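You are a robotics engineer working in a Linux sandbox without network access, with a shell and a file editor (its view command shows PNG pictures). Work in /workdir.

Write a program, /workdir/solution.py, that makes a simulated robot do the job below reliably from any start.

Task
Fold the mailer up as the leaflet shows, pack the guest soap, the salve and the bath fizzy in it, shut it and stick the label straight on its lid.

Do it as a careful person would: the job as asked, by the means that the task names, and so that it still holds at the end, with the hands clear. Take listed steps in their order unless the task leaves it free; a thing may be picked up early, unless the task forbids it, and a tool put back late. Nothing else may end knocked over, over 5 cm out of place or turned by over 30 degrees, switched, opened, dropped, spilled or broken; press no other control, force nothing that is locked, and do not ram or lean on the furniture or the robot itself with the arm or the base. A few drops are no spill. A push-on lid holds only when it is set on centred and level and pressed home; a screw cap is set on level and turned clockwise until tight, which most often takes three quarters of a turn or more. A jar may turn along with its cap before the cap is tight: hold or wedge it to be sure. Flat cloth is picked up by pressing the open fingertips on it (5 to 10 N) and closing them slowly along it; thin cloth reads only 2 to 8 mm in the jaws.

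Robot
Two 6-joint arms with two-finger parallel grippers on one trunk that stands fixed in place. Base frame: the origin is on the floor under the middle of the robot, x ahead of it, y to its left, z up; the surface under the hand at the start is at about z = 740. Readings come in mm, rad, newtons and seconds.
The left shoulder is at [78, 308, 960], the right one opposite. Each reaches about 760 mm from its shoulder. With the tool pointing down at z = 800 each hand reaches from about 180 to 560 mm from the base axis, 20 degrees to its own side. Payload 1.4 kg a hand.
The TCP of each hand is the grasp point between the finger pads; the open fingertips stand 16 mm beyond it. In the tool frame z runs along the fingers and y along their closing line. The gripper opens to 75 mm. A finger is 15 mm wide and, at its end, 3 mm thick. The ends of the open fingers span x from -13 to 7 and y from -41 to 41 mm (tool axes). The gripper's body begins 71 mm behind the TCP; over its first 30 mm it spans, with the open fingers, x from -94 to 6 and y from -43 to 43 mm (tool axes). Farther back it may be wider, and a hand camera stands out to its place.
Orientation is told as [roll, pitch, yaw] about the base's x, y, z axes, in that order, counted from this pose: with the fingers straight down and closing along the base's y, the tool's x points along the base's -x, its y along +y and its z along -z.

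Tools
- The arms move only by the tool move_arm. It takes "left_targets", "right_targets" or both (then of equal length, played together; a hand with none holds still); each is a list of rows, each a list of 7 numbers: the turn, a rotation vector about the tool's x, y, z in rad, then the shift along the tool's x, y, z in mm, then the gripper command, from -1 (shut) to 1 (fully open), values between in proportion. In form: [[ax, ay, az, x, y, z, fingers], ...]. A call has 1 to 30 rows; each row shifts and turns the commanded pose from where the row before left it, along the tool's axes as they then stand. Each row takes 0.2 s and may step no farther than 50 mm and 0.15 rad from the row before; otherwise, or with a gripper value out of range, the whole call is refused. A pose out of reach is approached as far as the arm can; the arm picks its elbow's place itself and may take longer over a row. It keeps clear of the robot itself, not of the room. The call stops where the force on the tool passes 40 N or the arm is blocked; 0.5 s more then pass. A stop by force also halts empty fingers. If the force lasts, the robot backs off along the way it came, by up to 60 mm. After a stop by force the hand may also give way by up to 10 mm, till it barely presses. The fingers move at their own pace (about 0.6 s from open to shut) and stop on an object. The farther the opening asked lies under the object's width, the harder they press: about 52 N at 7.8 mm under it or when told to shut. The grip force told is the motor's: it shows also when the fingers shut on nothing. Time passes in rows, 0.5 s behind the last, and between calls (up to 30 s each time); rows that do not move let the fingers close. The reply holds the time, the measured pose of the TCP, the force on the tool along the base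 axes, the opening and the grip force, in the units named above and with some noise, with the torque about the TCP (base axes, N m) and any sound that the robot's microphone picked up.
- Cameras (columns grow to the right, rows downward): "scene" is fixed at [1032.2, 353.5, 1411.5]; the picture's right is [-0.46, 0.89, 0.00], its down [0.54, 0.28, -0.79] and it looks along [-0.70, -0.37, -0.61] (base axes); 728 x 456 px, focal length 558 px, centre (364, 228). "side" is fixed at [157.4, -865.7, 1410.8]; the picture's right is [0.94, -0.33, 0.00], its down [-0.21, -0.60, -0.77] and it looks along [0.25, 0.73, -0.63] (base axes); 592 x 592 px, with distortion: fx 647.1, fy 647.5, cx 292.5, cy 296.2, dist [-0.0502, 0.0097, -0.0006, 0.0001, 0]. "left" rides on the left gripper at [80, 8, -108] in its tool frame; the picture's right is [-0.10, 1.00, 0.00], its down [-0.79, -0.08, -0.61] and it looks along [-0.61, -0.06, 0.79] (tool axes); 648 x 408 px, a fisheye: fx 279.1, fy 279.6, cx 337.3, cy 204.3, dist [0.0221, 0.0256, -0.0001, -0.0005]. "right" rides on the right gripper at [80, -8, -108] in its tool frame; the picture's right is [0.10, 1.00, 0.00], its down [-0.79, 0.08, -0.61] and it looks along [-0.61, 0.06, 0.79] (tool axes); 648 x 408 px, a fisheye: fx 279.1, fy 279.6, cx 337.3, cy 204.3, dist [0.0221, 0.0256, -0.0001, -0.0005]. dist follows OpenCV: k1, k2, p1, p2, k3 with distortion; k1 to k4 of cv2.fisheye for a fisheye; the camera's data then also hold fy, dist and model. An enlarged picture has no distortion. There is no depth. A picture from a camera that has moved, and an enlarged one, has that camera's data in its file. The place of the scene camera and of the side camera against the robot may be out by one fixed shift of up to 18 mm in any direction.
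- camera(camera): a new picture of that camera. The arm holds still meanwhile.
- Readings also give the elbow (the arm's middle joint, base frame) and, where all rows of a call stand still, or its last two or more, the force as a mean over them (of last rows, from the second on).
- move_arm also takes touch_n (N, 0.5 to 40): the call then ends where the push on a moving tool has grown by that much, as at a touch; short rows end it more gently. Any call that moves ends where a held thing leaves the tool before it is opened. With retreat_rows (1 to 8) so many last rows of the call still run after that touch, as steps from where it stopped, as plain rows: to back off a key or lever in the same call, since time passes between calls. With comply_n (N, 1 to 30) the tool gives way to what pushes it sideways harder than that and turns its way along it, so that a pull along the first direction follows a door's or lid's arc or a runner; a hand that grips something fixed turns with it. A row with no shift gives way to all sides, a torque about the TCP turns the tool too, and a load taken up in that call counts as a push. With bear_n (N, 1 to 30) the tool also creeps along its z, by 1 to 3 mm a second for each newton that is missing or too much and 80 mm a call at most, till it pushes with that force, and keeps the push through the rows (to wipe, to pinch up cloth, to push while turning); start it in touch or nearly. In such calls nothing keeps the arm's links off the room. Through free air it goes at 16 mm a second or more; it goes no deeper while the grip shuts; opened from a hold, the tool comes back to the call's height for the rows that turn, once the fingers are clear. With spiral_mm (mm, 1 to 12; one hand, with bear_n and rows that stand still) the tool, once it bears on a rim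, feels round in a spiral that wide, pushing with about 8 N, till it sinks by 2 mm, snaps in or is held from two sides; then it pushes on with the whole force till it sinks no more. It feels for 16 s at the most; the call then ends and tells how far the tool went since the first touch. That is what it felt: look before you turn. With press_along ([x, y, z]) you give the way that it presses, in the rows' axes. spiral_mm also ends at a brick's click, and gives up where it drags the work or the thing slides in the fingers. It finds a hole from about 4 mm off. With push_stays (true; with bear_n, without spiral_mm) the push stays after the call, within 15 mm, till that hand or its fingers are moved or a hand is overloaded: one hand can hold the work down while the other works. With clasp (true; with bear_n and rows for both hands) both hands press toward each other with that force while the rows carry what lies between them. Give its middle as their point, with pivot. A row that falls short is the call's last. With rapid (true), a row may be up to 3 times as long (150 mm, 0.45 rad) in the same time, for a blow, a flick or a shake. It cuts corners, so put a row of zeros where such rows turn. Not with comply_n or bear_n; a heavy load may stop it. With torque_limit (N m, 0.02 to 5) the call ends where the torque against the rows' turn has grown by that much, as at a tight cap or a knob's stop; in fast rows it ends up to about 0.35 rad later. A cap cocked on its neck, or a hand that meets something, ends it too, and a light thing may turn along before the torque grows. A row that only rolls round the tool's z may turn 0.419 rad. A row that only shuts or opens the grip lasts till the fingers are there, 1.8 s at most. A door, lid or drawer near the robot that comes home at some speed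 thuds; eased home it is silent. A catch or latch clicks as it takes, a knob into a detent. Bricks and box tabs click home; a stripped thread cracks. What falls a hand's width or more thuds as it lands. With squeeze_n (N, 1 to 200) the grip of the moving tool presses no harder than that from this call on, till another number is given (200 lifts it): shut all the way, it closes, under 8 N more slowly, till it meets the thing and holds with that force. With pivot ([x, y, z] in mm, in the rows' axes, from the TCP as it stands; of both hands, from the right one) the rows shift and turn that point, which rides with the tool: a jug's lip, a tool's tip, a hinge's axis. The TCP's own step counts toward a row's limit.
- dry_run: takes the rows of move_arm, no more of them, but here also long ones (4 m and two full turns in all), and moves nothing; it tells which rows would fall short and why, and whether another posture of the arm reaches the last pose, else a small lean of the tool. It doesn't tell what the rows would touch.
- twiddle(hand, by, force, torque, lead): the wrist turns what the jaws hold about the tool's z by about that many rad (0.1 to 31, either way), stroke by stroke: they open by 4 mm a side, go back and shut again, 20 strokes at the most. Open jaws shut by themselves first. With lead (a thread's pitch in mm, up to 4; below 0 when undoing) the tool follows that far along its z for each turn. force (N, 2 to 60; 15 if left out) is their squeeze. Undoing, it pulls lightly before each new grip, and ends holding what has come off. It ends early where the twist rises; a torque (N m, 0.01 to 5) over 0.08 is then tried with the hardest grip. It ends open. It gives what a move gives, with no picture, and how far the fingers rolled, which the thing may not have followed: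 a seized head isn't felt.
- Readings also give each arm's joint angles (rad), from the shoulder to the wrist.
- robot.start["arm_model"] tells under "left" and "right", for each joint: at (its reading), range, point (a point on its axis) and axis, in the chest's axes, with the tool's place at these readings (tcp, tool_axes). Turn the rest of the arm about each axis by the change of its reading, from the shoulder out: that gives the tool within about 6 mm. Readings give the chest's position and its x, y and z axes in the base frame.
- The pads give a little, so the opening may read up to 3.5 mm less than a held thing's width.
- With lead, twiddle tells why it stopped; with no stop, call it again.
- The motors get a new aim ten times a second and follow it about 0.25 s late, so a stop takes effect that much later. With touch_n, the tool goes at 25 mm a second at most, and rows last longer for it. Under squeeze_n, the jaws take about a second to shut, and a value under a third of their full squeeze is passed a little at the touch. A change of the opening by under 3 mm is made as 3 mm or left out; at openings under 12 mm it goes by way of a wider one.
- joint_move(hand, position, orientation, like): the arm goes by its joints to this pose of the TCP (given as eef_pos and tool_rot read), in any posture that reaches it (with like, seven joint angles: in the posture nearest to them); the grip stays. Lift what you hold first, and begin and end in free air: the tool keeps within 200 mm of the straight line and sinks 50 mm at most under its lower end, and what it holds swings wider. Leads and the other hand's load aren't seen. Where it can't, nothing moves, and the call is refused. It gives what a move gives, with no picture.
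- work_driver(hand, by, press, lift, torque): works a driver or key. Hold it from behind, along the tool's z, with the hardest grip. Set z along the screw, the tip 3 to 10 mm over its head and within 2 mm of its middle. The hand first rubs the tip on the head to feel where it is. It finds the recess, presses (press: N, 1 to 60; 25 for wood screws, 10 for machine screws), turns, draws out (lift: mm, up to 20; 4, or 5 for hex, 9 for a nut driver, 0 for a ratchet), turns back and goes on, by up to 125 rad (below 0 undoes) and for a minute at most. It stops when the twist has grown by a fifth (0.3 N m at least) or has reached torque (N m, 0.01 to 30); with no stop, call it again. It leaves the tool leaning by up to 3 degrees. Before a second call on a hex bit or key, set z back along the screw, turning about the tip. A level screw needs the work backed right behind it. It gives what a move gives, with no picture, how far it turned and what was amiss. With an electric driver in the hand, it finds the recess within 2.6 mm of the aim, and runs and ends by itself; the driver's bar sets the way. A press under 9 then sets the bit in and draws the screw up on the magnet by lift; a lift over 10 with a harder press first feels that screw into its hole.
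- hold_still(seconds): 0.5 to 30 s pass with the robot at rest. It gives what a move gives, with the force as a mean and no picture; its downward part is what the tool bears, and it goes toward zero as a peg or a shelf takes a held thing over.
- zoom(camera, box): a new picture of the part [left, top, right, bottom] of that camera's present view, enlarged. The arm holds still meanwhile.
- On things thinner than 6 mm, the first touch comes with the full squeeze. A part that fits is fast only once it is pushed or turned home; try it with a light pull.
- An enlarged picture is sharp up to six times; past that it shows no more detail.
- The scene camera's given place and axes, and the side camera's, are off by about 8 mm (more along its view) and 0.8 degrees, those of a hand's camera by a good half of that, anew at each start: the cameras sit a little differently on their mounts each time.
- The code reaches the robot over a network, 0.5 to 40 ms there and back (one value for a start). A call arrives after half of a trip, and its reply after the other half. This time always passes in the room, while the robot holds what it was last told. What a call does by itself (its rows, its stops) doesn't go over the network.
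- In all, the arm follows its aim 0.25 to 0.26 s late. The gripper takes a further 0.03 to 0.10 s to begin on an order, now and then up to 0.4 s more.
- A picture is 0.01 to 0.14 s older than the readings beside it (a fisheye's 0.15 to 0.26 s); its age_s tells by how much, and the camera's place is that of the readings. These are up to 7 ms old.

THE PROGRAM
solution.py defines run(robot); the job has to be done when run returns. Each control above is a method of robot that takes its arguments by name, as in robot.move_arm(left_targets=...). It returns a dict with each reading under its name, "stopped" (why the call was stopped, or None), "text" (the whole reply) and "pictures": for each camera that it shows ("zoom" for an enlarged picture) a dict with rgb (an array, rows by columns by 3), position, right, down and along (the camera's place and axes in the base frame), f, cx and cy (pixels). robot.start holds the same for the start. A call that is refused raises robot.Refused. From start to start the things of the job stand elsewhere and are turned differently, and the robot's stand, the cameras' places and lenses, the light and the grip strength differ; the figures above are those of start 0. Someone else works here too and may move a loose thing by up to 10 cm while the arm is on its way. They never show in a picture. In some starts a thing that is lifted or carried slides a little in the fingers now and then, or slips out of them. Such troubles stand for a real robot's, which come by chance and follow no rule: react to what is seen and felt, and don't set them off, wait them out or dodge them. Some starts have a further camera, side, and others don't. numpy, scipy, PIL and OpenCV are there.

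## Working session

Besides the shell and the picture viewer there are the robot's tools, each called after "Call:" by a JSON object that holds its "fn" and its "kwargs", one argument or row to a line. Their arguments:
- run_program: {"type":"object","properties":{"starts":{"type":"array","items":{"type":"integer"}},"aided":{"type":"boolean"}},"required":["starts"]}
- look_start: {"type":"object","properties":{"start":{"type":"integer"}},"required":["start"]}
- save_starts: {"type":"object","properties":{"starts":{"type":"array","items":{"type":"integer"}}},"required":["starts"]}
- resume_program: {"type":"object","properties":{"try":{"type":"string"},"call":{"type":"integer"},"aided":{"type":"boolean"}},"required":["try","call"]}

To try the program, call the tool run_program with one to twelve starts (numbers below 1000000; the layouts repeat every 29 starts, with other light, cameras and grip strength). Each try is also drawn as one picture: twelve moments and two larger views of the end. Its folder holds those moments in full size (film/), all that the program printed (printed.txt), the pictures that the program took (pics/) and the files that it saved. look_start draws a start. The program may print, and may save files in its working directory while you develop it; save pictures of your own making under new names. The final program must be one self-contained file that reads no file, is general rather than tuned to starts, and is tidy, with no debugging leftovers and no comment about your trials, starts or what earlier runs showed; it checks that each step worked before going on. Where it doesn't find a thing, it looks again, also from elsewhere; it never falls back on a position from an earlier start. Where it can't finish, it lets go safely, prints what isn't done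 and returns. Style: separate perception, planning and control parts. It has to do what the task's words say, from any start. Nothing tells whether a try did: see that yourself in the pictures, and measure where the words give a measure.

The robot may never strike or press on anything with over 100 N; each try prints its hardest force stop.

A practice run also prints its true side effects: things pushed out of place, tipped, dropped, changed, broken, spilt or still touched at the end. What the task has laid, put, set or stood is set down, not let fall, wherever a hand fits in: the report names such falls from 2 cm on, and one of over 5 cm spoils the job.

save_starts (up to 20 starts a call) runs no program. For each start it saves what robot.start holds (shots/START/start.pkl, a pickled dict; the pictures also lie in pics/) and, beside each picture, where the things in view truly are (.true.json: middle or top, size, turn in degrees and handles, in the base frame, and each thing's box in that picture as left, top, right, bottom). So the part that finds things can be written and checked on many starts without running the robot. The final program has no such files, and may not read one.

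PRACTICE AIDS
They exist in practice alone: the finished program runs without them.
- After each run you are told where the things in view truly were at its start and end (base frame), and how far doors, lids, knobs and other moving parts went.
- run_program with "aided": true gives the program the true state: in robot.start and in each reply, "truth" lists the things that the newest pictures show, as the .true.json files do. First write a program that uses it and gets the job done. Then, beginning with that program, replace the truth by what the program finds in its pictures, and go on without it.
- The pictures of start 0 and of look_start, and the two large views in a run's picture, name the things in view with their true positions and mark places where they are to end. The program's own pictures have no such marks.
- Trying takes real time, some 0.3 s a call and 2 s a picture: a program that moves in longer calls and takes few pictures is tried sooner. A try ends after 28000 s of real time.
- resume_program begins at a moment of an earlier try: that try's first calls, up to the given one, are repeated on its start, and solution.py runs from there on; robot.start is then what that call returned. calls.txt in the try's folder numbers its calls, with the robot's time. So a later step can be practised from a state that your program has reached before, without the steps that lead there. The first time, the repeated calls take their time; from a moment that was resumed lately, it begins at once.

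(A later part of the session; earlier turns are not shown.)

```bash
cd /workdir && cat sim.py des.py tmp/l2.py; ls tmp/*.png | head -50
```

```text
"""Local stand-in for the robot, for designing motions."""
import mujoco, numpy as np, cv2, pickle
import lib
from lib import *
def v3(v): return ' '.join(f'{x/1000:.5f}' for x in np.ravel(v))
def quat(R): q=np.zeros(4); mujoco.mju_mat2Quat(q,np.ascontiguousarray(R).ravel()); return ' '.join(map(str,q))
def boxg(name,lo,hi,ex=''): lo,hi=np.array(lo,float),np.array(hi,float); return f'<geom name="{name}" type="box" pos="{v3((lo+hi)/2)}" size="{v3(abs(hi-lo)/2)}" {ex}/>'
def cap(name,a,b,r,t='capsule'): return f'<geom name="{name}" type="{t}" fromto="{v3([a,b])}" size="{r/1000}"/>'
NEAR=27
class Refused(Exception): pass
class Sim:
    Refused=Refused
    def __init__(s,box=(370,-60,-90),k=0.8e-3,keep=0.59,mu=(1.0,0.5,0.5),feeder=None,tray=None,err=0,seed=0,angles=None,stick=1,goods=None,leaf=None):
        rng=np.random.default_rng(seed); A=[]; W=[]; ACT=[]; EQ=[]; s.keep=keep
        s.off={h:rng.normal(size=3)*err*np.array([1,1,.4]) for h in HANDS}
        fr=np.radians([.2,.25,.2,.35,.25,.4])*JOINT_STIFFNESS*stick
        for h in HANDS:
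            m=SIDE[h]; n=h[0].upper()
            links=[SHOULDER*(1,m,1)+s.off[h],(20,0,0),(0,0,264),(-60,0,245),(0,0,74.3),(0,0,0)]
            ax=[(0,0,m),(0,1,0),(0,1,0),(0,1,0),(m,0,0),(0,0,m)]
            G=['',cap(n+'upper',(0,0,30),(0,0,264),36),cap(n+'fore',(-60,0,30),(-60,0,215),30)+cap(n+'j4',(-60,-38,245),(-60,38,245),31,'cylinder'),cap(n+'j5',(-30,0,74.3),(-85,0,74.3),30,'cylinder'),cap(n+'wrist',(0,0,-28),(0,0,30),28.5,'cylinder'),
               cap(n+'cyl',(0,0,32),(0,0,80),28.5,'cylinder')+boxg(n+'body',(-50,-43,80),(50,43,100))+boxg(n+'cam',(116,-14-8*m,36),(144,14-8*m,66),'group="3"')+cap(n+'camarm',(25,-8*m,50),(116,-8*m,45),6).replace('/>',' group="3"/>')]
            b=''; G[1:4]=[g.replace('/>',' group="4"/>') for g in G[1:4]]
            for j in range(6):
                b+=f'<body name="{n}{j}" pos="{v3(links[j])}" gravcomp="1" childclass="r{n}"><inertial pos="0 0 {[0,.13,.12,.04,0,.07][j]}" mass="{[.3,1.4,1,.45,.4,.5][j]}" diaginertia=".002 .002 .001"/><joint name="{n}{j}" axis="{" ".join(map(str,ax[j]))}" damping="{JOINT_STIFFNESS[j]*.06}" armature="{.03 if j<3 else .005}" frictionloss="{fr[j]}" solreffriction=".004 1" solimpfriction=".999 .9999 .001"/>{G[j]}'
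                ACT.append(f'<position joint="{n}{j}" kp="{JOINT_STIFFNESS[j]}"/>')
            for f in (-1,1):
                b+=f'<body pos="{v3(TIP_FROM_WRIST)}" gravcomp="1"><inertial pos="0 0 -.05" mass=".08" diaginertia="1e-4 1e-4 1e-4"/><joint name="{n}f{f}" type="slide" axis="0 {f} 0" range="0 .0375" limited="true" damping="500" armature="2"/>'
                lev=[(0,-6,6,2.5),(29,-27,8,7.5),(57,-50,9.5,19),(70,-89,10,24),(82,-89,11,24)]
                for i,(a,c) in enumerate(zip(lev,lev[1:])):
                    A.append(f'<mesh name="{n}m{f}{i}" vertex="{v3([(x,f*y,-u) for u,x0,x1,t in(a,c) for x in(x0,x1) for y in(0,t if x==x1 or u<40 else t*.7)])}"/>')
                    b+=f'<geom name="{n}fin{i}{"+" if f>0 else "-"}" type="mesh" mesh="{n}m{f}{i}"/>'
                b+=''.join(f'<geom name="{n}fin0{i}{"+" if f>0 else "-"}" friction="1.5" size=".0012" pos="{v3((x,f*1.0,-u))}"/>' for i,(x,u) in enumerate(((-4,5),(4,5),(-17,19),(5,19))))
                b+='</body>'; ACT.append(f'<position joint="{n}f{f}" kp="13300" forcerange="-30 52" forcelimited="true"/>')
            EQ.append(f'<joint joint1="{n}f1" joint2="{n}f-1" solref=".004 1"/>'); W.append(b+'</body>'*6)
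        s.k={}
        def body(name):
            p=PANELS[name]; o=p.outline.copy(); j=''
            hs=[(c,1) for c in PANELS.values() if c.parent==name]+([(p,-1)] if p.parent else [])
            for c,sg in hs:
                out=np.cross([0,0,1],c.axis)[:2]; on=abs((p.outline-c.hinge[:2])@out)<.01
                if 'top' not in name: o[on]-=sg*out*(1.5 if sg<0 or name=='bottom' else 0)
                if sg<0: s.k[name]=k*np.ptp(p.outline[on]@c.axis[:2])
            A.append(f'<mesh name="{name}" vertex="{v3([(*q,z) for q in o for z in(0,3)])}"/>')
            if p.parent: j=f'<joint name="{name}" pos="{v3(p.hinge)}" axis="{v3(p.axis*1000)}" stiffness="{s.k[name]}" damping="{s.k[name]*.03}" armature="1e-4" frictionloss=".003" range="{-.64 if name=="lid" else -.09} {2.44 if "outer" in name else 2.9}" limited="true" solreflimit=".004 1" solimplimit=".99 .999 .001" solreffriction=".004 1" solimpfriction=".999 .9999 .001"/>'
            head=f'<body name="{name}">{j}' if p.parent else f'<body name="bottom" pos="{v3([*box[:2],740])}" euler="0 0 {np.radians(box[2])}"><joint type="free" armature="0"/>'
            return head+f'<geom name="{name}" type="mesh" mesh="{name}" density="170" friction="{mu[2]}" rgba=".16 .45 .46 1"/>'+''.join(body(n) for n,c in PANELS.items() if c.parent==name)+'</body>'
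        W.append(body('bottom'))
        W.append(f'<geom name="table" type="plane" size="2 2 1" pos="0 0 .74" friction="{mu[1]}" rgba=".75 .6 .38 1"/>'+boxg('beam',(-100,-440,790),(160,440,855),'group="4" rgba=".2 .2 .22 1"'))
        feeder=feeder or (box[0]+130,box[1]-340,-90); leaf=leaf or box[0]+300
        W.append(f'<body pos="{v3([*feeder[:2],740])}" euler="0 0 {np.radians(feeder[2])}">'+boxg('feeder',(-60,-59,0),(60,59,75),'group="4" rgba=".25 .25 .3 1"')+boxg('label',(-30,-83,74.5),(30,7,75.5),'group="4" rgba="1 1 1 1"')+'</body>')
        W.append(f'<body pos="{v3([leaf,box[1],740])}" euler="0 .4 0">'+boxg('leaflet',(0,-220,0),(3,220,300),'group="4" rgba=".9 .9 .9 1"')+'</body>')
        for i,g in enumerate(goods or []):
            W.append(f'<body name="good{i}" pos="{v3(g[:3])}" euler="0 0 {np.radians(g[3])}"><freejoint/><geom name="good{i}" friction=".5" rgba=".9 .6 .6 1" '+('type="box" size=".035 .024 .012" mass=".08"' if i==0 else 'type="cylinder" size=".024 .011" mass=".04"')+'/></body>')
        cl=''.join(f'<default class="r{n}"><geom contype="{a}" conaffinity="{b}" friction="{mu[0]}" rgba="{c} 1"/></default>' for n,a,b,c in(('L',2,5,'.36 .3 .36'),('R',4,3,'.3 .3 .32')))
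        s.m=mujoco.MjModel.from_xml_string(f'<mujoco><compiler angle="radian"/><option timestep=".002" integrator="implicitfast" cone="elliptic" impratio="10"><flag multiccd="enable"/></option><default><geom solref=".004 1" solimp=".99 .999 .001" contype="1" conaffinity="7"/>{cl}</default><asset>{"".join(A)}</asset><worldbody>{"".join(W)}</worldbody><equality>{"".join(EQ)}</equality><actuator>{"".join(ACT)}</actuator></mujoco>')
        s.d=mujoco.MjData(s.m); s.names=[n for n in PANELS if n!='bottom']; s.jid=np.array([s.m.joint(n).id for n in s.names]); s.adr=s.m.jnt_qposadr[s.jid]
        s.peak=np.zeros(len(s.names)); s.slow=s.peak.copy(); s.latched=set(); s.hits={}; s.cmd={}; s.g={}; s.notes=[]
        for n,a in (angles or {}).items(): i=s.names.index(n); s.d.qpos[s.adr[i]]=np.radians(a); s.peak[i]=a/keep; s.slow[i]=.12*a/keep
        for i,h in enumerate(HANDS):
            s.cmd[h]=rest_pose(h); s.g[h]=0; s.d.qpos[8*i:8*i+6]=s.d.ctrl[8*i:8*i+6]=s.ik(h,s.cmd[h])
        s.plastic(0); mujoco.mj_forward(s.m,s.d)
        st=pickle.load(open('/workdir/shots/0/start.pkl','rb')); s.pic={c:st['pictures'][c] for c in('left','right','side')}
        s.mount={h:inverse(read_tip(st,h))@View(s.pic[h]).pose for h in HANDS}
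        s.start=s.reply(); s.start['pictures']={c:s.picture(c,False) for c in s.pic}; s.film=[]
    def ik(s,h,p):
        q=joint_angles(h,p); m=joint_margin(h,p)
        if m<0.02: s.hits[f'LIMIT {h} {np.argmin(np.minimum(q-JOINT_LOW,JOINT_HIGH-q))+1}']=max(s.hits.get('LIMIT',0),round(-np.degrees(m),1))
        return np.clip(q,JOINT_LOW,JOINT_HIGH)-[0,0,0,0,np.pi/2,0]
    def apart(s):
        if not hasattr(s,'gl'): s.gl=[[i for i in range(s.m.ngeom) if s.m.geom_contype[i]==c and 'fin0' not in s.m.geom(i).name] for c in(2,4)]; s.beam=s.m.geom('beam').id
        P=s.d.geom_xpos; rb=s.m.geom_rbound; out=[]
        for A,B in((s.gl[0],s.gl[1]),([g for g in s.gl[0]+s.gl[1] if 'upper' not in s.m.geom(g).name],[s.beam])):
            best=(60,'')
            for i,k in zip(*np.nonzero(np.linalg.norm(P[A][:,None]-P[B],axis=-1)-rb[A][:,None]-rb[B]<.06)):
                best=min(best,(round(1000*(mujoco.mj_geomDistance(s.m,s.d,A[i],B[k],.06,None) or .06)),s.m.geom(A[i]).name+'~'+s.m.geom(B[k]).name))
            out.append(best)
        return out
    def angles(s): return dict(zip(s.names,np.degrees(s.d.qpos[s.adr])))
    def frame(s,n='bottom'): b=s.d.body(n); return pose(b.xpos*1000,b.xmat.reshape(3,3))
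    def plastic(s,dt):
        a=np.degrees(s.d.qpos[s.adr])
        if dt==0: s.rest=a.copy(); s.top=a.copy()
        up=.61*a-3.5; s.top=np.where(up>s.rest,up,s.top); s.rest=np.minimum(np.maximum(s.rest,up),s.top-.55*np.maximum(s.top-a-1,0))
        s.m.qpos_spring[s.adr]=np.radians(s.rest)
        for h in HANDS:
            i=[s.names.index(f'{h} {n}') for n in('outer','top','inner')]
            if abs(a[i[1:]].sum()-180)<4 and abs(a[i[0]]-90)<10: s.latched.add(h)
            if h in s.latched: s.m.qpos_spring[s.adr[i]]=np.pi/2; s.m.jnt_stiffness[s.jid[i]]=3; s.m.dof_damping[s.m.jnt_dofadr[s.jid[i]]]=.03
    def step(s,c1,n):
        c0=s.d.ctrl.copy(); f=np.zeros(6)
        for k in range(n):
            s.d.ctrl[:]=c0+(c1-c0)*(k+1)/n; mujoco.mj_step(s.m,s.d,10); s.plastic(.02)
            if k%10==9:
                for (x,nm),lim in zip(s.apart(),(NEAR,16)):
                    if x<lim: s.hits['LIMnear '+nm]=min(s.hits.get('LIMnear '+nm,99),x)
            if k%5==4:
                for i,(a,b) in enumerate(s.d.contact.geom):
                    if s.m.geom_contype[a]>1 or s.m.geom_contype[b]>1:
                        mujoco.mj_contactForce(s.m,s.d,i,f); key='/'.join(sorted(s.m.geom(g).name[:5] if 'fin' in s.m.geom(g).name else s.m.geom(g).name for g in(a,b))); s.hits[key]=max(s.hits.get(key,0),round(f[0],1))
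    def reply(s):
        r={'stopped':None,'text':'','pictures':{},'clock':s.d.time}
        for i,h in enumerate(HANDS):
            q=s.d.qpos[8*i:8*i+6]+[0,0,0,0,np.pi/2,0]; t,P,D=arm_chain(q); tcp=as_right(h,t)@pose(-TIP_FROM_TCP); R=tcp[:3,:3]@np.diag([-1,1,-1.])
            r[h+'_eef_pos']=tcp[:3,3]; r[h+'_tool_rot']=[np.arctan2(R[2,1],R[2,2]),-np.arcsin(R[2,0]),np.arctan2(R[1,0],R[0,0])]
            r[h+'_finger_gap']=round(s.d.qpos[8*i+6:8*i+8].sum()*1000,1); r[h+'_grip_force']=abs(s.d.actuator_force[8*i+6])
            w=-np.linalg.lstsq(np.c_[np.cross(D,t[:3,3]-P)/1000,D],s.d.actuator_force[8*i:8*i+6],rcond=None)[0]
            r[h+'_contact_force']=w[:3]*(1,SIDE[h],1); r[h+'_ft_torque']=w[3:]
            if np.linalg.norm(w[:3])>38: s.hits['FORCE '+h]=round(np.linalg.norm(w[:3]))
        return r
    def move_arm(s,left_targets=None,right_targets=None,squeeze_n=None,**o):
        T={'left':left_targets,'right':right_targets}; c=s.d.ctrl.copy()
        for k in range(len(left_targets or right_targets)):
            for i,h in enumerate(HANDS):
                if T[h]:
                    r=np.array(T[h][k]); assert np.linalg.norm(r[:3])<.15 and np.linalg.norm(r[3:6])<50,r
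                    s.cmd[h]=s.cmd[h]@pose(-TIP_FROM_TCP)@pose(r[3:6],rotation(r[:3]))@pose(TIP_FROM_TCP)
                    c[8*i:8*i+6]=s.ik(h,s.cmd[h]); c[8*i+6:8*i+8]=(r[6]+1)*.01875-.004*(r[6]<=-1)
                    if squeeze_n: s.m.actuator_forcerange[8*i+6:8*i+8]=-min(squeeze_n,52),52
            s.step(c,10)
        s.step(c,15); return s.reply()
    def hold_still(s,seconds):
        s.step(s.d.ctrl.copy(),int(min(seconds,1)*50))
        for _ in range(int(max(seconds-1,0)*10)): s.plastic(.1)
        s.d.time+=max(seconds-1,0); return s.reply()
    def cast(s,P,rays,shape,own=False,room=1):
        n=len(rays); gid=np.zeros(n,np.int32); dist=np.zeros(n); nor=np.zeros(3*n); vec=np.ascontiguousarray(rays@P[:3,:3].T)
        mujoco.mj_multiRay(s.m,s.d,P[:3,3]/1000,vec.ravel(),np.array([1,1,1,not own,room,0],np.uint8),1,-1,gid,dist,nor,n,5.)
        nor=nor.reshape(-1,3); sh=.72+.3*(nor@unit([-.45,.3,.8]))
        return (np.where(gid[:,None]<0,.5,s.m.geom_rgba[gid,:3]*sh[:,None]).clip(0,1)*255).reshape(*shape,3).astype(np.uint8),gid.reshape(shape)
    def picture(s,c,draw=True):
        p=dict(s.pic[c]); v=View(p); P=T=v.pose
        if c in HANDS: P=read_tip(s.reply(),c)@s.mount[c]; T=pose(s.off[c])@P
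        p.update(position=P[:3,3],right=P[:3,0],down=P[:3,1],along=P[:3,2])
        if draw: p['rgb']=s.cast(T,v.local_rays(np.stack(np.meshgrid(*map(np.arange,v.size)),-1)),v.size[::-1],c in HANDS)[0]
        return p
    def camera(s,camera): return {'pictures':{camera:s.picture(camera)},'text':'','stopped':None}
    def snap(s,tag,views=((-60,35),),at=(20,0,60),span=230,px=300):
        ims=[]; B=on_table(*place_of(s.frame()))
        for az,el in views:
            z=-np.array([cosd(az)*cosd(el),sind(az)*cosd(el),sind(el)]); x=unit(np.cross(z,[0,0,1])); P=B@pose(np.array(at)-800*z,np.array([x,np.cross(z,x),z]).T)
            u,w=np.meshgrid(np.linspace(-1,1,px),np.linspace(-.8,.8,int(px*.8)))
            im,g=s.cast(P,unit(np.c_[u.ravel()*span,w.ravel()*span,np.full(u.size,800)]),u.shape,room=0); b=s.m.geom_bodyid[g]
            im[1:,1:][(b[1:,1:]!=b[:-1,1:])|(b[1:,1:]!=b[1:,:-1])]=0; ims.append(im[:,:,::-1])
        im=np.ascontiguousarray(np.hstack(ims)); cv2.putText(im,tag,(4,14),0,.5,(255,255,255),1); s.film.append(im)
    def save(s,cols=3):
        f=s.film+[s.film[0]*0]*(-len(s.film)%cols); cv2.imwrite('/workdir/tmp/m.png',np.vstack([np.hstack(f[i:i+cols]) for i in range(0,len(f),cols)]))
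    def report(s,tag,tips=False):
        ab=lambda n:''.join(w[0] for w in n.split()) if ' ' in n else n
        hits={k:v for k,v in s.hits.items() if v>0.2 and(tips==k[0] or 'fin0' not in k) or k[:3] in('LIM','FOR')}; s.hits={}
        return f"{tag} t{s.d.time:.0f} {place_of(s.frame()).round(1).tolist()} "+' '.join(f'{ab(k)}={v:.0f}' for k,v in s.angles().items() if abs(v)>2.5)+' | '+', '.join(f'{k} {v:g}' for k,v in hits.items())
"""design helpers"""
from sim import *
from scipy.optimize import differential_evolution
np.set_printoptions(suppress=True, linewidth=170, precision=1)
FLIP=np.diag([-1.,1,1,1])
def mir(h,p): return p if h=='right' else FLIP@p@MIRROR
class Geo:
    joint=1
    def __init__(s,box,**kw):
        s.s=Sim(box=box,**kw); s.B=on_table(*box); m=s.s.m; m.geom_margin[m.geom_contype>1]=.045; m.opt.enableflags=0; m.opt.disableflags|=int(mujoco.mjtDisableBit.mjDSBL_MIDPHASE); m.body_margin[m.geom_bodyid[m.geom_contype>1]]=.045
        s.nm=[m.geom(i).name.rstrip('+-') for i in range(m.ngeom)]; s.q0=s.s.d.qpos.copy()
    def set(s,poses,angles):
        d=s.s.d; d.qpos[:]=s.q0; mg=99
        for i,h in enumerate(HANDS):
            if h in poses:
                p,g=poses[h]; p=s.B@p; d.qpos[8*i:8*i+6]=joint_angles(h,p)-[0,0,0,0,np.pi/2,0]; d.qpos[8*i+6:8*i+8]=g/2000; mg=min(mg,np.degrees(joint_margin(h,p)))
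        for n,a in angles.items(): d.qpos[s.s.adr[s.s.names.index(n)]]=np.radians(a)
        mujoco.mj_kinematics(s.s.m,d); return mg
    def clear(s,poses,angles,ok=()):
        mg=s.set(poses,angles); m,d=s.s.m,s.s.d; mujoco.mj_collision(m,d); best=(30,''); ini=[h[0].upper() for h in poses]
        for (a,b),x in zip(d.contact.geom,d.contact.dist*1000):
            k=sorted((s.nm[a],s.nm[b])); x-=15*(k[1][0] in 'LR')+10*(k[1]=='beam')
            if x<best[0]:
                if k[0][0] in ini and (k[1][0] in ini or k[1][0] not in 'LR') and not any(u in k[0] and v in k[1] for u,v in ok): best=(x,'/'.join(k))
        return min(best,(mg*1.5,'joint')) if s.joint else best
def search(geos,make,bounds,ok=(),seed=0,it=25,pop=8):
    def f(x,v=False):
        r=min((*g.clear(p,a,ok),i) for p,a in make(x) for i,g in enumerate(geos))
        return r if v else -r[0]
    r=differential_evolution(f,bounds,seed=seed,maxiter=it,popsize=pop,polish=False,tol=0); w=f(r.x,True)
    print(r.x.round(0),round(w[0],1),w[1:]); return r.x
WORK=[(380,-160,-90),(380,-10,-90)]; FLAT=[(290,-190,-90),(290,-10,-90),(335,-190,-90),(335,-10,-90)]
def margins(h,st,boxes):
    m,i,b=min((joint_margin(h,on_table(*b)@w.pose),i,b) for b in boxes for i,w in enumerate(for_hand(h,st)))
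    return '' if m>.12 else f'!!margin {np.degrees(m):.0f} wp{i} {b} {np.degrees(joint_angles(h,on_table(*b)@for_hand(h,st)[i].pose)).round()}'
class D(Job):
    tips=False
    def __init__(s,**kw): s.sim=Sim(**kw); Job.__init__(s,s.sim); s.observe(); s.views=((-90,8),(0,8)); s.at=(60,0,70); s.span=190; s.boxes=WORK; s.snapping=()
    def observe(s,*a): B=on_table(*place_of(s.sim.frame())); s.box=B if s.box is None else s.box; s.rebase(B); s.angles=s.sim.angles()
    def snap(s,tag): s.sim.snap(tag,s.views,s.at,s.span,250)
    def mark(s,tag,*a):
        print(s.sim.report(tag,s.tips),*[f'{h[0]}{apply(inverse(s.box),s.rig.tip(h)[:3,3])} g{s.rig.gap(h)}' for h in HANDS if s.tips==h[0].upper()])
        if tag in s.snapping: s.snap(tag)
    def play(s,h,st,tag='',each=False,snaps=(),go=False,**o):
        go or s.travel({h:s.path(h,st[:1])[0][0]},st[0].opening)
        for i,w in enumerate(st):
            s.go(h,[w],**o)
            if each and i>=each: print(' ',s.sim.report(f'{i}',h[0].upper()))
            if i in snaps or i-len(st) in snaps: s.snap(f'{tag}{i}')
        if tag: print(s.sim.report(tag),margins(h,st,s.boxes))
        return st
    def put(s,*b):
        a=s.sim.m.jnt_qposadr[s.sim.m.body('bottom').jntadr[0]]; s.sim.d.qpos[a:a+7]=[b[0]/1e3,b[1]/1e3,.74,cosd(b[2]/2),0,0,sind(b[2]/2)]; s.rig.wait(); s.observe()
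def scene(box,feeder,leaf,tray=None,**kw):
    j=D(box=box,feeder=feeder,leaf=leaf,**{'k':1.6e-3,'mu':(1.7,.5,.5),**kw}); j.room=Room(on_table(*feeder),on_table(*(tray or (450,box[1]+350,0))),on_table(leaf,box[1],-90),100); return j
import traceback
def watch(job):
    mv=job.rig.move
    def f(paths,*a,**k):
        r=mv(paths,*a,**k); bad={k:v for k,v in job.sim.hits.items() if k[:3] in('LIM','FOR') or ('fin' not in k and v>.2)}
        if bad:
            fr=[x for x in traceback.extract_stack() if x.filename.endswith('lib.py')]
            print('   !',bad,'<'.join(x.name for x in fr[::-1]),fr[0].line[:50] if fr else '',[np.degrees(joint_angles(h,p[-1][0])).round().astype(int).tolist() for h,p in paths.items()])
            for k in bad: del job.sim.hits[k]
        return r
    job.rig.move=f
import sys,re; sys.path.insert(0,'/workdir')
from des import *
mu=float(sys.argv[1]); y=float(sys.argv[2]); fl=float(sys.argv[3])
A={'back':89,'front':89,'left flap':fl,'right flap':fl,**{f'{h} {n}':90 for h in HANDS for n in('outer','top','inner','front ear','back ear')}}
job=scene((385,y,-90),(538,y-364,-72),740,mu=(mu,.4,.35),k=2e-3,angles=A,goods=[(388,y,756,0),(388,y+55,755,0),(388,y-55,755,0)]); job.boxes=[(385,y,-90)]
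s=job.sim; rep=s.report; s.report=lambda *a:re.sub(r'(front|back|[lr](fe|be|o|t|i|f))=\d+ ','',rep(*a))
for n in('front','back'): s.m.jnt_stiffness[s.m.joint(n).id]=5
job.at=(0,0,120); job.span=180; job.views=((0,5),)
c=holding_tuck(0,0,30,12,40); job.play('right',[c.but(back=75),c,c.but(opening=0)],'clamp')
job.observe(); w=holding_flap(89,92,22,30).but((0,-8,-22)); job.play('left',[w.but(back=55),w,w.but(opening=0),w.but(opening=0,force=2*DOWN)],'hold')
job.play('right',[holding_tuck(0,t,35) for t in np.linspace(0,82,5)],'lean',go=1,snaps=[-1])
w=holding_tuck(0,46,35); job.play('right',[w,w.but(opening=36),w.but(back=55,opening=36)],'free',go=1); job.observe(); l,t=job.angles['lid'],job.angles['tuck']
st=[straddling_tuck(*a) for a in((0,44,50,-28,42),(2,70,60,-24,42),(3,100,60,-18,42),(3,125,55,-10,42),(3,150,34,-7,41))]
job.play('right',[st[0].but((0,8,12),back=15)]+st,'roof',each=2,snaps=[1,3,4,5])
job.play('right',[holding_tuck(5,0,15,-39,14),holding_tuck(5,0,15,-39)],'flat',go=1,snaps=[-1])
w=job.last['left'].but(opening=20,force=np.zeros(3)); job.go('left',[w,w,w.but(back=55)]); job.rest('left'); job.mark('alone')
job.play('right',[holding_tuck(l,0,15,-39).but(force=5*DOWN) for l in(10,25,45)]+[pressing_lid(52,70,70),pressing_lid(63,70,70),pressing_lid(75,70,70),pressing_lid(91,70,70),pressing_lid(91,70,70,15)],'close',go=1,each=2,snaps=[2,3,4,-1])
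s.save(5)
tmp/m.png
tmp/m2.png
tmp/r0.png
tmp/r1.png
tmp/scenes0.png
tmp/scenes1.png
tmp/t0.png
tmp/t1.png
tmp/t2.png
tmp/t3.png
```

```bash
cd /workdir && cat > exp/e42.py <<'E'
def run(robot):
    job=self=begin(robot); rig=job.rig
    PEEK.update(['c3','end'])
    w=steadying_lid(30); job.do('left',[w.but(back=55),w,steadying_lid(),steadying_lid()])
    job.go('right',[job.last['right'].but(opening=14,force=np.zeros(3)),holding_tuck(0,0,35,12,14),holding_tuck(0,0,35),holding_tuck(0,0,35)])
    job.go('right',[holding_tuck(0,t,35) for t in np.linspace(0,80,5)]); rig.wait(3)
    w=holding_tuck(0,44,35); job.go('right',[w,w.but(opening=36),w.but(back=55,opening=36)])
    st=roll_tuck(); job.do('right',st[:6]); job.mark('roof'); checkpoint(job,'roof')
    w=steadying_lid(20); job.go('left',[w,w,w.but(back=55)],120); job.mark('alone')
    r=st[5]
    sw=[r.but(pose=turn_about((0,56.5,59.3),(1,0,0),a)@r.pose,force=3*DOWN) for a in(12,28,45)]
    st=sw+[pressing_lid(60,77,34,-48,3)]+lower_lid()[5:]
    job.travel({'left':rest_pose('left')})
    for i,w in list(enumerate(st)): job.go('right',[w]); job.mark(f'c{i}')
    rig.wait(3); job.withdraw('right',(0,0,10),(0,0,90)); job.observe(); job.mark('up'); job.rest('right'); job.observe(); job.mark('end'); checkpoint(job,'end')
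E
python3 build.py exp/e42.py runs/067*/ck_flaps.pkl; ls -d runs/067*
```

```text
resume at call 288
runs/067_start3
```

Call:
{"fn": "resume_program", "kwargs": {
  "try": "067_start3",
  "call": 288,
  "aided": true
}}

```text
start 3: the program ran to its end; ended at 562 s after 32 calls; force stops 0; side effects: none; picture: runs/070_start3/film.png
truly, at the start (base frame, mm): mailer middle [417.0, -44.0, 741.0], turned -102.0 degrees; guest soap middle [525.0, 282.0, 757.0], turned 115.0 degrees; mailer inside top [420.0, -45.0, 743.0], turned -102.0 degrees; salve middle [602.0, 278.0, 756.0], turned 107.0 degrees; bath fizzy middle [620.0, 357.0, 756.0], turned -68.0 degrees; label middle [502.0, -438.0, 815.0], turned -72.0 degrees; body wash bottle middle [249.0, 667.0, 1155.0], turned 3.0 degrees; body wash bottle middle [368.0, 668.0, 1155.0], turned -3.0 degrees; body lotion bottle middle [249.0, 666.0, 842.0], turned 0.0 degrees; body wash bottle middle [309.0, 713.0, 1155.0], turned -1.0 degrees; body lotion bottle middle [132.0, 661.0, 842.0], turned 1.0 degrees; body lotion bottle middle [367.0, 664.0, 842.0], turned 1.0 degrees; body lotion bottle middle [310.0, 706.0, 842.0], turned 7.0 degrees; body wash bottle middle [426.0, 713.0, 1155.0], turned 7.0 degrees; body wash bottle middle [485.0, 672.0, 1155.0], turned 0.0 degrees; body lotion bottle middle [74.0, 706.0, 842.0], turned 5.0 degrees
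truly, at the end (base frame, mm): mailer middle [373.0, -22.0, 741.0], turned -91.0 degrees; guest soap middle [525.0, 282.0, 757.0], turned 115.0 degrees; mailer inside top [377.0, -22.0, 743.0], turned -91.0 degrees; salve middle [602.0, 278.0, 756.0], turned 107.0 degrees; bath fizzy middle [620.0, 357.0, 756.0], turned -68.0 degrees; label middle [502.0, -438.0, 815.0], turned -72.0 degrees; mailer right lid wing middle [370.0, -108.0, 816.0], turned to 92.3 degrees (shut 90.0, open 0.0); mailer right wall top middle [372.0, -117.0, 800.0], turned to 86.1 degrees (shut 90.0, open 0.0); mailer right outer wall middle [372.0, -121.0, 771.0], turned to 89.5 degrees (shut 90.0, open 0.0); mailer right inner wall middle [372.0, -114.0, 771.0], turned to 93.2 degrees (shut 90.0, open 0.0); mailer left lid wing middle [373.0, 65.0, 816.0], turned to 90.3 degrees (shut 90.0, open 0.0); mailer left wall top middle [375.0, 73.0, 800.0], turned to 85.3 degrees (shut 90.0, open 0.0); mailer tuck flap middle [319.0, -21.0, 852.0], turned to 69.4 degrees (shut 90.0, open 0.0); mailer left outer wall middle [375.0, 76.0, 771.0], turned to 89.5 degrees (shut 90.0, open 0.0); mailer left inner wall middle [375.0, 69.0, 772.0], turned to 93.9 degrees (shut 90.0, open 0.0); mailer lid middle [385.0, -22.0, 833.0], turned to 51.5 degrees (shut 90.0, open 0.0)
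truly, parts that move: mailer tuck flap turns from 90 (shut) to 0 (open) degrees: 0.3 at the start, -0.1 to 144.6 on the way, 69.4 at the end; mailer lid turns from 90 (shut) to 0 (open) degrees: 2.1 at the start, -0 to 86.6 on the way, 51.5 at the end; mailer right lid wing turns from 90 (shut) to 0 (open) degrees: 92.3 at the start, 92.3 to 92.3 on the way, 92.3 at the end; mailer left lid wing turns from 90 (shut) to 0 (open) degrees: 98.5 at the start, 90.3 to 98.5 on the way, 90.3 at the end; mailer right wall top turns from 90 (shut) to 0 (open) degrees: 86.1 at the start, 86.1 to 86.1 on the way, 86.1 at the end; mailer back wall turns from 90 (shut) to 0 (open) degrees: 89.7 at the start, 89.7 to 91.3 on the way, 91.3 at the end; mailer right back ear turns from 90 (shut) to 0 (open) degrees: 89.5 at the start, 89.5 to 89.5 on the way, 89.5 at the end; mailer right inner wall turns from 90 (shut) to 0 (open) degrees: 93.2 at the start, 93.2 to 93.2 on the way, 93.2 at the end
```

```bash
cd /workdir && ./last.sh 2 800 | sed -E 's/L\[[^]]*\] F\[[^]]*\] g[0-9.]* //; s/(rf|rt|ri|ro|rbe|rfe|lf|lt|lfe)=[0-9]* //g'
```

```text
runs/070_start3 13:02
route short left 2
roof t525 #298 R[ 35.9  51.3 137.8] F[ 3. -6.  3.] g34.4 | tuck=142 li=94 lo=90 back=90 front=89 | box [389. -27. 742. -88.   0.]
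CHECKPOINT roof call 299
alone t528 #300 R[ 35.8  49.8 136.9] F[ 2. -4.  2.] g34.4 | tuck=141 lid=1 li=94 lo=90 front=89 back=90 | box [389. -27. 742. -88.   0.]
c0 t541 #303 R[ 36.7  31.2 128.2] F[-4.  5.  1.] g33.9 | tuck=144 lid=12 back=91 front=90 | box [389. -27. 741. -88.   0.]
c1 t542 #304 R[ 36.5  12.7 119.2] F[-4.  5.  1.] g33.9 | tuck=145 lid=27 back=91 front=90 | box [389. -27. 742. -88.   1.]
c2 t544 #305 R[ 36.7  -4.1 104. ] F[2. 1. 5.] g33.9 | tuck=144 lid=43 front=90 back=91 | box [389. -27. 743. -88.   2.]
c3 t545 #306 R[ 29.4 -17.8  90.9] F[ 5. -1.  4.] g33.9 | tuck=137 lid=53 front=90 back=91 | box [382. -21. 741. -89.   0.]
c4 t546 #308 R[ 29.8 -25.5  83.1] F[ 3. -1.  1.] g35.0 | tuck=128 lid=62 front=90 back=91 | box [382. -21. 741. -89.   0.]
c5 t548 #309 R[ 28.7 -34.   86.5] F[ 5. -3.  3.] g46.8 | tuck=104 lid=62 front=90 back=91 | box [380. -21. 741. -89.   0.]
c6 t549 #310 R[ 29.4 -40.   88.2] F[ 3. -4.  2.] g56.3 | tuck=86 lid=64 front=90 back=91 | box [379. -20. 742. -89.   0.]
c7 t550 #311 R[ 29.4 -44.6  74.7] F[-0.  0.  5.] g56.3 | tuck=83 lid=76 front=90 back=91 | box [379. -20. 741. -89.   0.]
c8 t551 #312 R[ 29.5 -46.1  63.4] F[-0.  0. 14.] g56.0 | lid=85 tuck=61 front=91 back=91 | box [379. -20. 741. -89.   0.]
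c9 t552 #313 R[ 32.1 -46.6  60.6] F[-1. -2. 24.] g56.0 | lid=86 tuck=51 front=91 back=91 | box [379. -20. 741. -89.   0.]
observe [373. -22. 741. -91.   0.] {}
up t557 #316 R[ 33.6 -38.2 149.8] F[ 0.  0. -3.] g56.0 | tuck=69 lid=52 front=91 | box [373. -22. 741. -91.   0.]
observe [373. -22. 741. -91.   0.] {}
end t560 #318 R[286.8 -78.  221.3] F[-1.  4.  1.] g0.0 | tuck=69 | box [373. -22. 741. -91.   0.]
CHECKPOINT end call 320
```

```bash
cd /workdir && cat > exp/e43.py <<'E'
def run(robot):
    job=self=begin(robot); rig=job.rig
    PEEK.update(['c4','end'])
    w=steadying_lid(20); job.go('left',[w,w,w.but(back=55),w.but((-40,0,0),back=75)],120)
    r=roll_tuck()[5]
    sw=[r.but(pose=turn_about((0,56.5,59.3),(1,0,0),a)@r.pose,force=3*DOWN) for a in(12,28,42)]
    job.go('right',sw)
    st=[pressing_lid(*a) for a in((62,72,32,-48,3),(77,72,32,-46,5),(78,74,33,-30,5),(78,76,38,-14,5),(79,78,48,0,5),(91,80,48,0,6),(91,80,48,0,20))]
    for i,w in list(enumerate(st)): job.go('right',[w]); job.mark(f'c{i}')
    rig.wait(3); job.withdraw('right',(0,0,10),(0,0,90)); job.observe(); job.mark('up'); job.rest(); job.observe(); job.mark('end'); checkpoint(job,'end')
E
python3 build.py exp/e43.py runs/070*/ck_roof.pkl
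```

```text
resume at call 299
```

Call:
{"fn": "resume_program", "kwargs": {
  "try": "070_start3",
  "call": 299,
  "aided": true
}}

```text
start 3: the program crashed; ended at 539 s after 10 calls; force stops 1, the hardest at 51 N; side effects: wj mailer lid is still touched; wj mailer flap is still touched; picture: runs/071_start3/film.png
truly, at the start (base frame, mm): mailer middle [417.0, -44.0, 741.0], turned -102.0 degrees; guest soap middle [525.0, 282.0, 757.0], turned 115.0 degrees; mailer inside top [420.0, -45.0, 743.0], turned -102.0 degrees; salve middle [602.0, 278.0, 756.0], turned 107.0 degrees; bath fizzy middle [620.0, 357.0, 756.0], turned -68.0 degrees; label middle [502.0, -438.0, 815.0], turned -72.0 degrees; body wash bottle middle [249.0, 667.0, 1155.0], turned 3.0 degrees; body wash bottle middle [368.0, 668.0, 1155.0], turned -3.0 degrees; body lotion bottle middle [249.0, 666.0, 842.0], turned 0.0 degrees; body wash bottle middle [309.0, 713.0, 1155.0], turned -1.0 degrees; body lotion bottle middle [132.0, 661.0, 842.0], turned 1.0 degrees; body lotion bottle middle [367.0, 664.0, 842.0], turned 1.0 degrees; body lotion bottle middle [310.0, 706.0, 842.0], turned 7.0 degrees; body wash bottle middle [426.0, 713.0, 1155.0], turned 7.0 degrees; body wash bottle middle [485.0, 672.0, 1155.0], turned 0.0 degrees; body lotion bottle middle [74.0, 706.0, 842.0], turned 5.0 degrees
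truly, at the end (base frame, mm): mailer middle [358.0, -24.0, 743.0], turned -91.0 degrees; guest soap middle [525.0, 282.0, 757.0], turned 115.0 degrees; mailer inside top [362.0, -24.0, 744.0], turned -91.0 degrees; salve middle [602.0, 278.0, 756.0], turned 107.0 degrees; bath fizzy middle [620.0, 357.0, 756.0], turned -68.0 degrees; label middle [502.0, -438.0, 815.0], turned -72.0 degrees; mailer right lid wing middle [382.0, -111.0, 851.0], turned to 92.2 degrees (shut 90.0, open 0.0); mailer lid middle [405.0, -25.0, 854.0], turned to 10.0 degrees (shut 90.0, open 0.0); mailer tuck flap middle [372.0, -25.0, 896.0], turned to 105.7 degrees (shut 90.0, open 0.0); mailer right wall top middle [357.0, -120.0, 801.0], turned to 86.1 degrees (shut 90.0, open 0.0); mailer left lid wing middle [385.0, 62.0, 851.0], turned to 90.3 degrees (shut 90.0, open 0.0); mailer left wall top middle [360.0, 71.0, 801.0], turned to 85.3 degrees (shut 90.0, open 0.0); mailer right inner wall middle [357.0, -116.0, 773.0], turned to 93.2 degrees (shut 90.0, open 0.0); mailer back wall middle [414.0, -25.0, 771.0], turned to 91.1 degrees (shut 90.0, open 0.0); mailer right outer wall middle [357.0, -123.0, 772.0], turned to 89.5 degrees (shut 90.0, open 0.0); mailer left front ear middle [328.0, 71.0, 771.0], turned to 89.5 degrees (shut 90.0, open 0.0)
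truly, parts that move: mailer tuck flap turns from 90 (shut) to 0 (open) degrees: 0.3 at the start, -0.1 to 160.5 on the way, 105.7 at the end; mailer lid turns from 90 (shut) to 0 (open) degrees: 2.1 at the start, -0 to 17.3 on the way, 10 at the end; mailer right lid wing turns from 90 (shut) to 0 (open) degrees: 92.3 at the start, 92.2 to 92.3 on the way, 92.2 at the end; mailer left lid wing turns from 90 (shut) to 0 (open) degrees: 98.5 at the start, 90.3 to 98.5 on the way, 90.3 at the end; mailer right wall top turns from 90 (shut) to 0 (open) degrees: 86.1 at the start, 86.1 to 86.1 on the way, 86.1 at the end; mailer back wall turns from 90 (shut) to 0 (open) degrees: 89.7 at the start, 89.7 to 91.3 on the way, 91.1 at the end; mailer right back ear turns from 90 (shut) to 0 (open) degrees: 89.5 at the start, 89.5 to 89.5 on the way, 89.5 at the end; mailer right inner wall turns from 90 (shut) to 0 (open) degrees: 93.2 at the start, 93.2 to 93.2 on the way, 93.2 at the end
force stop
```

```bash
cd /workdir && ./last.sh 2 800 | sed -E 's/L\[[^]]*\] F\[[^]]*\] g[0-9.]* //; s/(rf|rt|ri|ro|rbe|rfe|lf|lt|lfe)=[0-9]* //g'
```

```text
runs/071_start3 13:05
   [301] right hand out of reach, approached as far as the arm can: row 6 (row 6: the arm would meet the other arm; short by 7.0 mm and 0.07 rad)
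   [302] right hand out of reach, approached as far as the arm can: row 1 (row 1: the arm would meet the other arm; short by 9.0 mm and 0.017 rad)
c0 t531 #303 R[ 37.8  28.9 131.4] F[ 2. 13.  4.] g33.9 | tuck=159 lid=16 front=89 li=94 back=91 | box [395. -29. 746. -91.   4.]
   [304] right hand out of reach, approached as far as the arm can: row 1 (row 1: the arm would meet the other arm; short by 9.0 mm and 0.0 rad)
c1 t532 #304 R[ 38.2  28.7 131.5] F[-0. 14.  1.] g31.4 | tuck=160 lid=17 front=89 li=94 back=91 | box [396. -30. 745. -91.   4.]
   [305] right hand out of reach, approached as far as the arm can: row 1 (row 1: the arm would meet the other arm; short by 9.0 mm and 0.017 rad)
c2 t533 #305 R[ 38.2  28.7 131.5] F[-1. 13.  2.] g31.4 | tuck=160 lid=17 front=89 li=94 back=91 | box [396. -30. 745. -91.   4.]
   [306] right hand out of reach, approached as far as the arm can: row 2 (row 2: the arm would meet the other arm; short by 9.0 mm and 0.052 rad)
c3 t534 #306 R[ 39.4  26.3 129.2] F[ 5. 10.  4.] g35.0 | tuck=155 lid=17 front=90 back=91 | box [397. -31. 745. -93.   3.]
c4 t538 #307 R[ 37.2 -13.1  78.4] F[10. 10. 23.] g47.3 | lid=10 tuck=115 back=91 | box [356. -24. 741. -92.   0.]
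   [309] stopped in row 2 (right hand): the force on the tool passed its limit at 51 N (the readings are from after the stop) (hand on the other arm); the commanded pose is now the measured one
force stop
```

```bash
cd /workdir && sed -i "s/,w.but((-40,0,0),back=75)\],120)/],120); job.rest('left')/" exp/e43.py && python3 build.py exp/e43.py runs/070*/ck_roof.pkl
```

```text
resume at call 299
```

Call:
{"fn": "resume_program", "kwargs": {
  "try": "070_start3",
  "call": 299,
  "aided": true
}}

```text
start 3: the program ran to its end; ended at 560 s after 20 calls; force stops 0; side effects: none; picture: runs/072_start3/film.png
truly, at the start (base frame, mm): mailer middle [417.0, -44.0, 741.0], turned -102.0 degrees; guest soap middle [525.0, 282.0, 757.0], turned 115.0 degrees; mailer inside top [420.0, -45.0, 743.0], turned -102.0 degrees; salve middle [602.0, 278.0, 756.0], turned 107.0 degrees; bath fizzy middle [620.0, 357.0, 756.0], turned -68.0 degrees; label middle [502.0, -438.0, 815.0], turned -72.0 degrees; body wash bottle middle [249.0, 667.0, 1155.0], turned 3.0 degrees; body wash bottle middle [368.0, 668.0, 1155.0], turned -3.0 degrees; body lotion bottle middle [249.0, 666.0, 842.0], turned 0.0 degrees; body wash bottle middle [309.0, 713.0, 1155.0], turned -1.0 degrees; body lotion bottle middle [132.0, 661.0, 842.0], turned 1.0 degrees; body lotion bottle middle [367.0, 664.0, 842.0], turned 1.0 degrees; body lotion bottle middle [310.0, 706.0, 842.0], turned 7.0 degrees; body wash bottle middle [426.0, 713.0, 1155.0], turned 7.0 degrees; body wash bottle middle [485.0, 672.0, 1155.0], turned 0.0 degrees; body lotion bottle middle [74.0, 706.0, 842.0], turned 5.0 degrees
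truly, at the end (base frame, mm): mailer middle [383.0, -23.0, 741.0], turned -90.0 degrees; guest soap middle [525.0, 282.0, 757.0], turned 115.0 degrees; mailer inside top [387.0, -23.0, 743.0], turned -90.0 degrees; salve middle [602.0, 278.0, 756.0], turned 107.0 degrees; bath fizzy middle [620.0, 357.0, 756.0], turned -68.0 degrees; label middle [502.0, -438.0, 815.0], turned -72.0 degrees; mailer right wall top middle [383.0, -118.0, 800.0], turned to 86.1 degrees (shut 90.0, open 0.0); mailer right front ear middle [351.0, -118.0, 770.0], turned to 89.5 degrees (shut 90.0, open 0.0); mailer right outer wall middle [383.0, -122.0, 771.0], turned to 89.5 degrees (shut 90.0, open 0.0); mailer right inner wall middle [383.0, -115.0, 771.0], turned to 93.2 degrees (shut 90.0, open 0.0); mailer right lid wing middle [384.0, -109.0, 776.0], turned to 92.3 degrees (shut 90.0, open 0.0); mailer left wall top middle [383.0, 72.0, 800.0], turned to 85.3 degrees (shut 90.0, open 0.0); mailer left front ear middle [351.0, 72.0, 770.0], turned to 89.5 degrees (shut 90.0, open 0.0); mailer left outer wall middle [383.0, 75.0, 771.0], turned to 89.5 degrees (shut 90.0, open 0.0); mailer left inner wall middle [383.0, 68.0, 772.0], turned to 93.9 degrees (shut 90.0, open 0.0); mailer left lid wing middle [383.0, 64.0, 776.0], turned to 90.3 degrees (shut 90.0, open 0.0)
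truly, parts that move: mailer left lid wing turns from 90 (shut) to 0 (open) degrees: 90.3 at the start, 90.3 to 90.3 on the way, 90.3 at the end; mailer tuck flap turns from 90 (shut) to 0 (open) degrees: 142 at the start, 88.5 to 144.1 on the way, 88.5 at the end; mailer left wall top turns from 90 (shut) to 0 (open) degrees: 85.4 at the start, 85.3 to 85.4 on the way, 85.3 at the end; mailer lid turns from 90 (shut) to 0 (open) degrees: 0.1 at the start, 0.1 to 91.1 on the way, 91.1 at the end; mailer right lid wing turns from 90 (shut) to 0 (open) degrees: 92.3 at the start, 92.3 to 92.3 on the way, 92.3 at the end; mailer left inner wall turns from 90 (shut) to 0 (open) degrees: 93.9 at the start, 93.9 to 93.9 on the way, 93.9 at the end; mailer left outer wall turns from 90 (shut) to 0 (open) degrees: 89.5 at the start, 89.5 to 89.5 on the way, 89.5 at the end; mailer left front ear turns from 90 (shut) to 0 (open) degrees: 89.5 at the start, 89.5 to 89.5 on the way, 89.5 at the end
```

```bash
cd /workdir && ./last.sh 2 800 | sed -E 's/L\[[^]]*\] F\[[^]]*\] g[0-9.]* //; s/(rf|rt|ri|ro|rbe|rfe|lf|lt|lfe)=[0-9]* //g'
```

```text
runs/072_start3 13:06
c0 t543 #305 R[ 31.7 -13.8  86.9] F[ 5. -1.  4.] g30.5 | tuck=140 lid=57 front=90 back=91 li=94 | box [387. -23. 741. -88.   0.]
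c1 t544 #306 R[ 30.4 -23.2  67.3] F[ 3. -1.  6.] g30.5 | tuck=134 lid=74 front=90 back=91 | box [388. -22. 741. -89.   0.]
c2 t546 #307 R[ 30.4 -27.   68.8] F[-1.  1. -0.] g31.9 | tuck=127 lid=76 front=90 back=91 | box [387. -22. 741. -89.   0.]
c3 t547 #308 R[ 30.2 -33.   73.8] F[ 2. -2.  2.] g38.6 | tuck=103 lid=75 front=90 back=91 | box [386. -22. 741. -89.   0.]
c4 t548 #309 R[ 30.1 -38.8  76.2] F[ 3. -4.  1.] g48.2 | tuck=100 lid=76 front=89 back=91 | box [385. -22. 741. -90.   0.]
c5 t549 #311 R[ 30.  -41.8  60.8] F[-0.  1.  5.] g48.4 | tuck=91 lid=89 front=89 back=91 | box [385. -22. 741. -90.   0.]
c6 t550 #312 R[ 32.4 -43.1  56.5] F[ 1. -2. 14.] g48.2 | lid=91 front=89 tuck=88 back=91 | box [384. -23. 741. -90.   0.]
observe [383. -23. 741. -90.   0.] {}
up t555 #315 R[ 32.2 -45.  149.2] F[ 1.  0. -4.] g48.2 | lid=91 front=89 tuck=88 back=91 | box [383. -23. 741. -90.   0.]
observe [383. -23. 741. -90.   0.] {}
end t558 #317 R[285.5 -92.8 220.6] F[0. 4. 2.] g0.0 | lo=90 li=94 | box [383. -23. 741. -90.   0.]
CHECKPOINT end call 319
```

```bash
cd /workdir && tail -14 runs/072*/calls.txt | cut -c1-200
```

```text
306 544.2 s move_arm
307 545.8 s move_arm
308 546.9 s move_arm
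309 547.8 s move_arm
310 547.8 s zoom
311 548.8 s move_arm
312 549.7 s move_arm
313 553.2 s hold_still
314 554.9 s move_arm
315 554.9 s camera
316 558.5 s move_arm
317 558.5 s camera
318 558.6 s zoom
319 559.6 s hold_still
```

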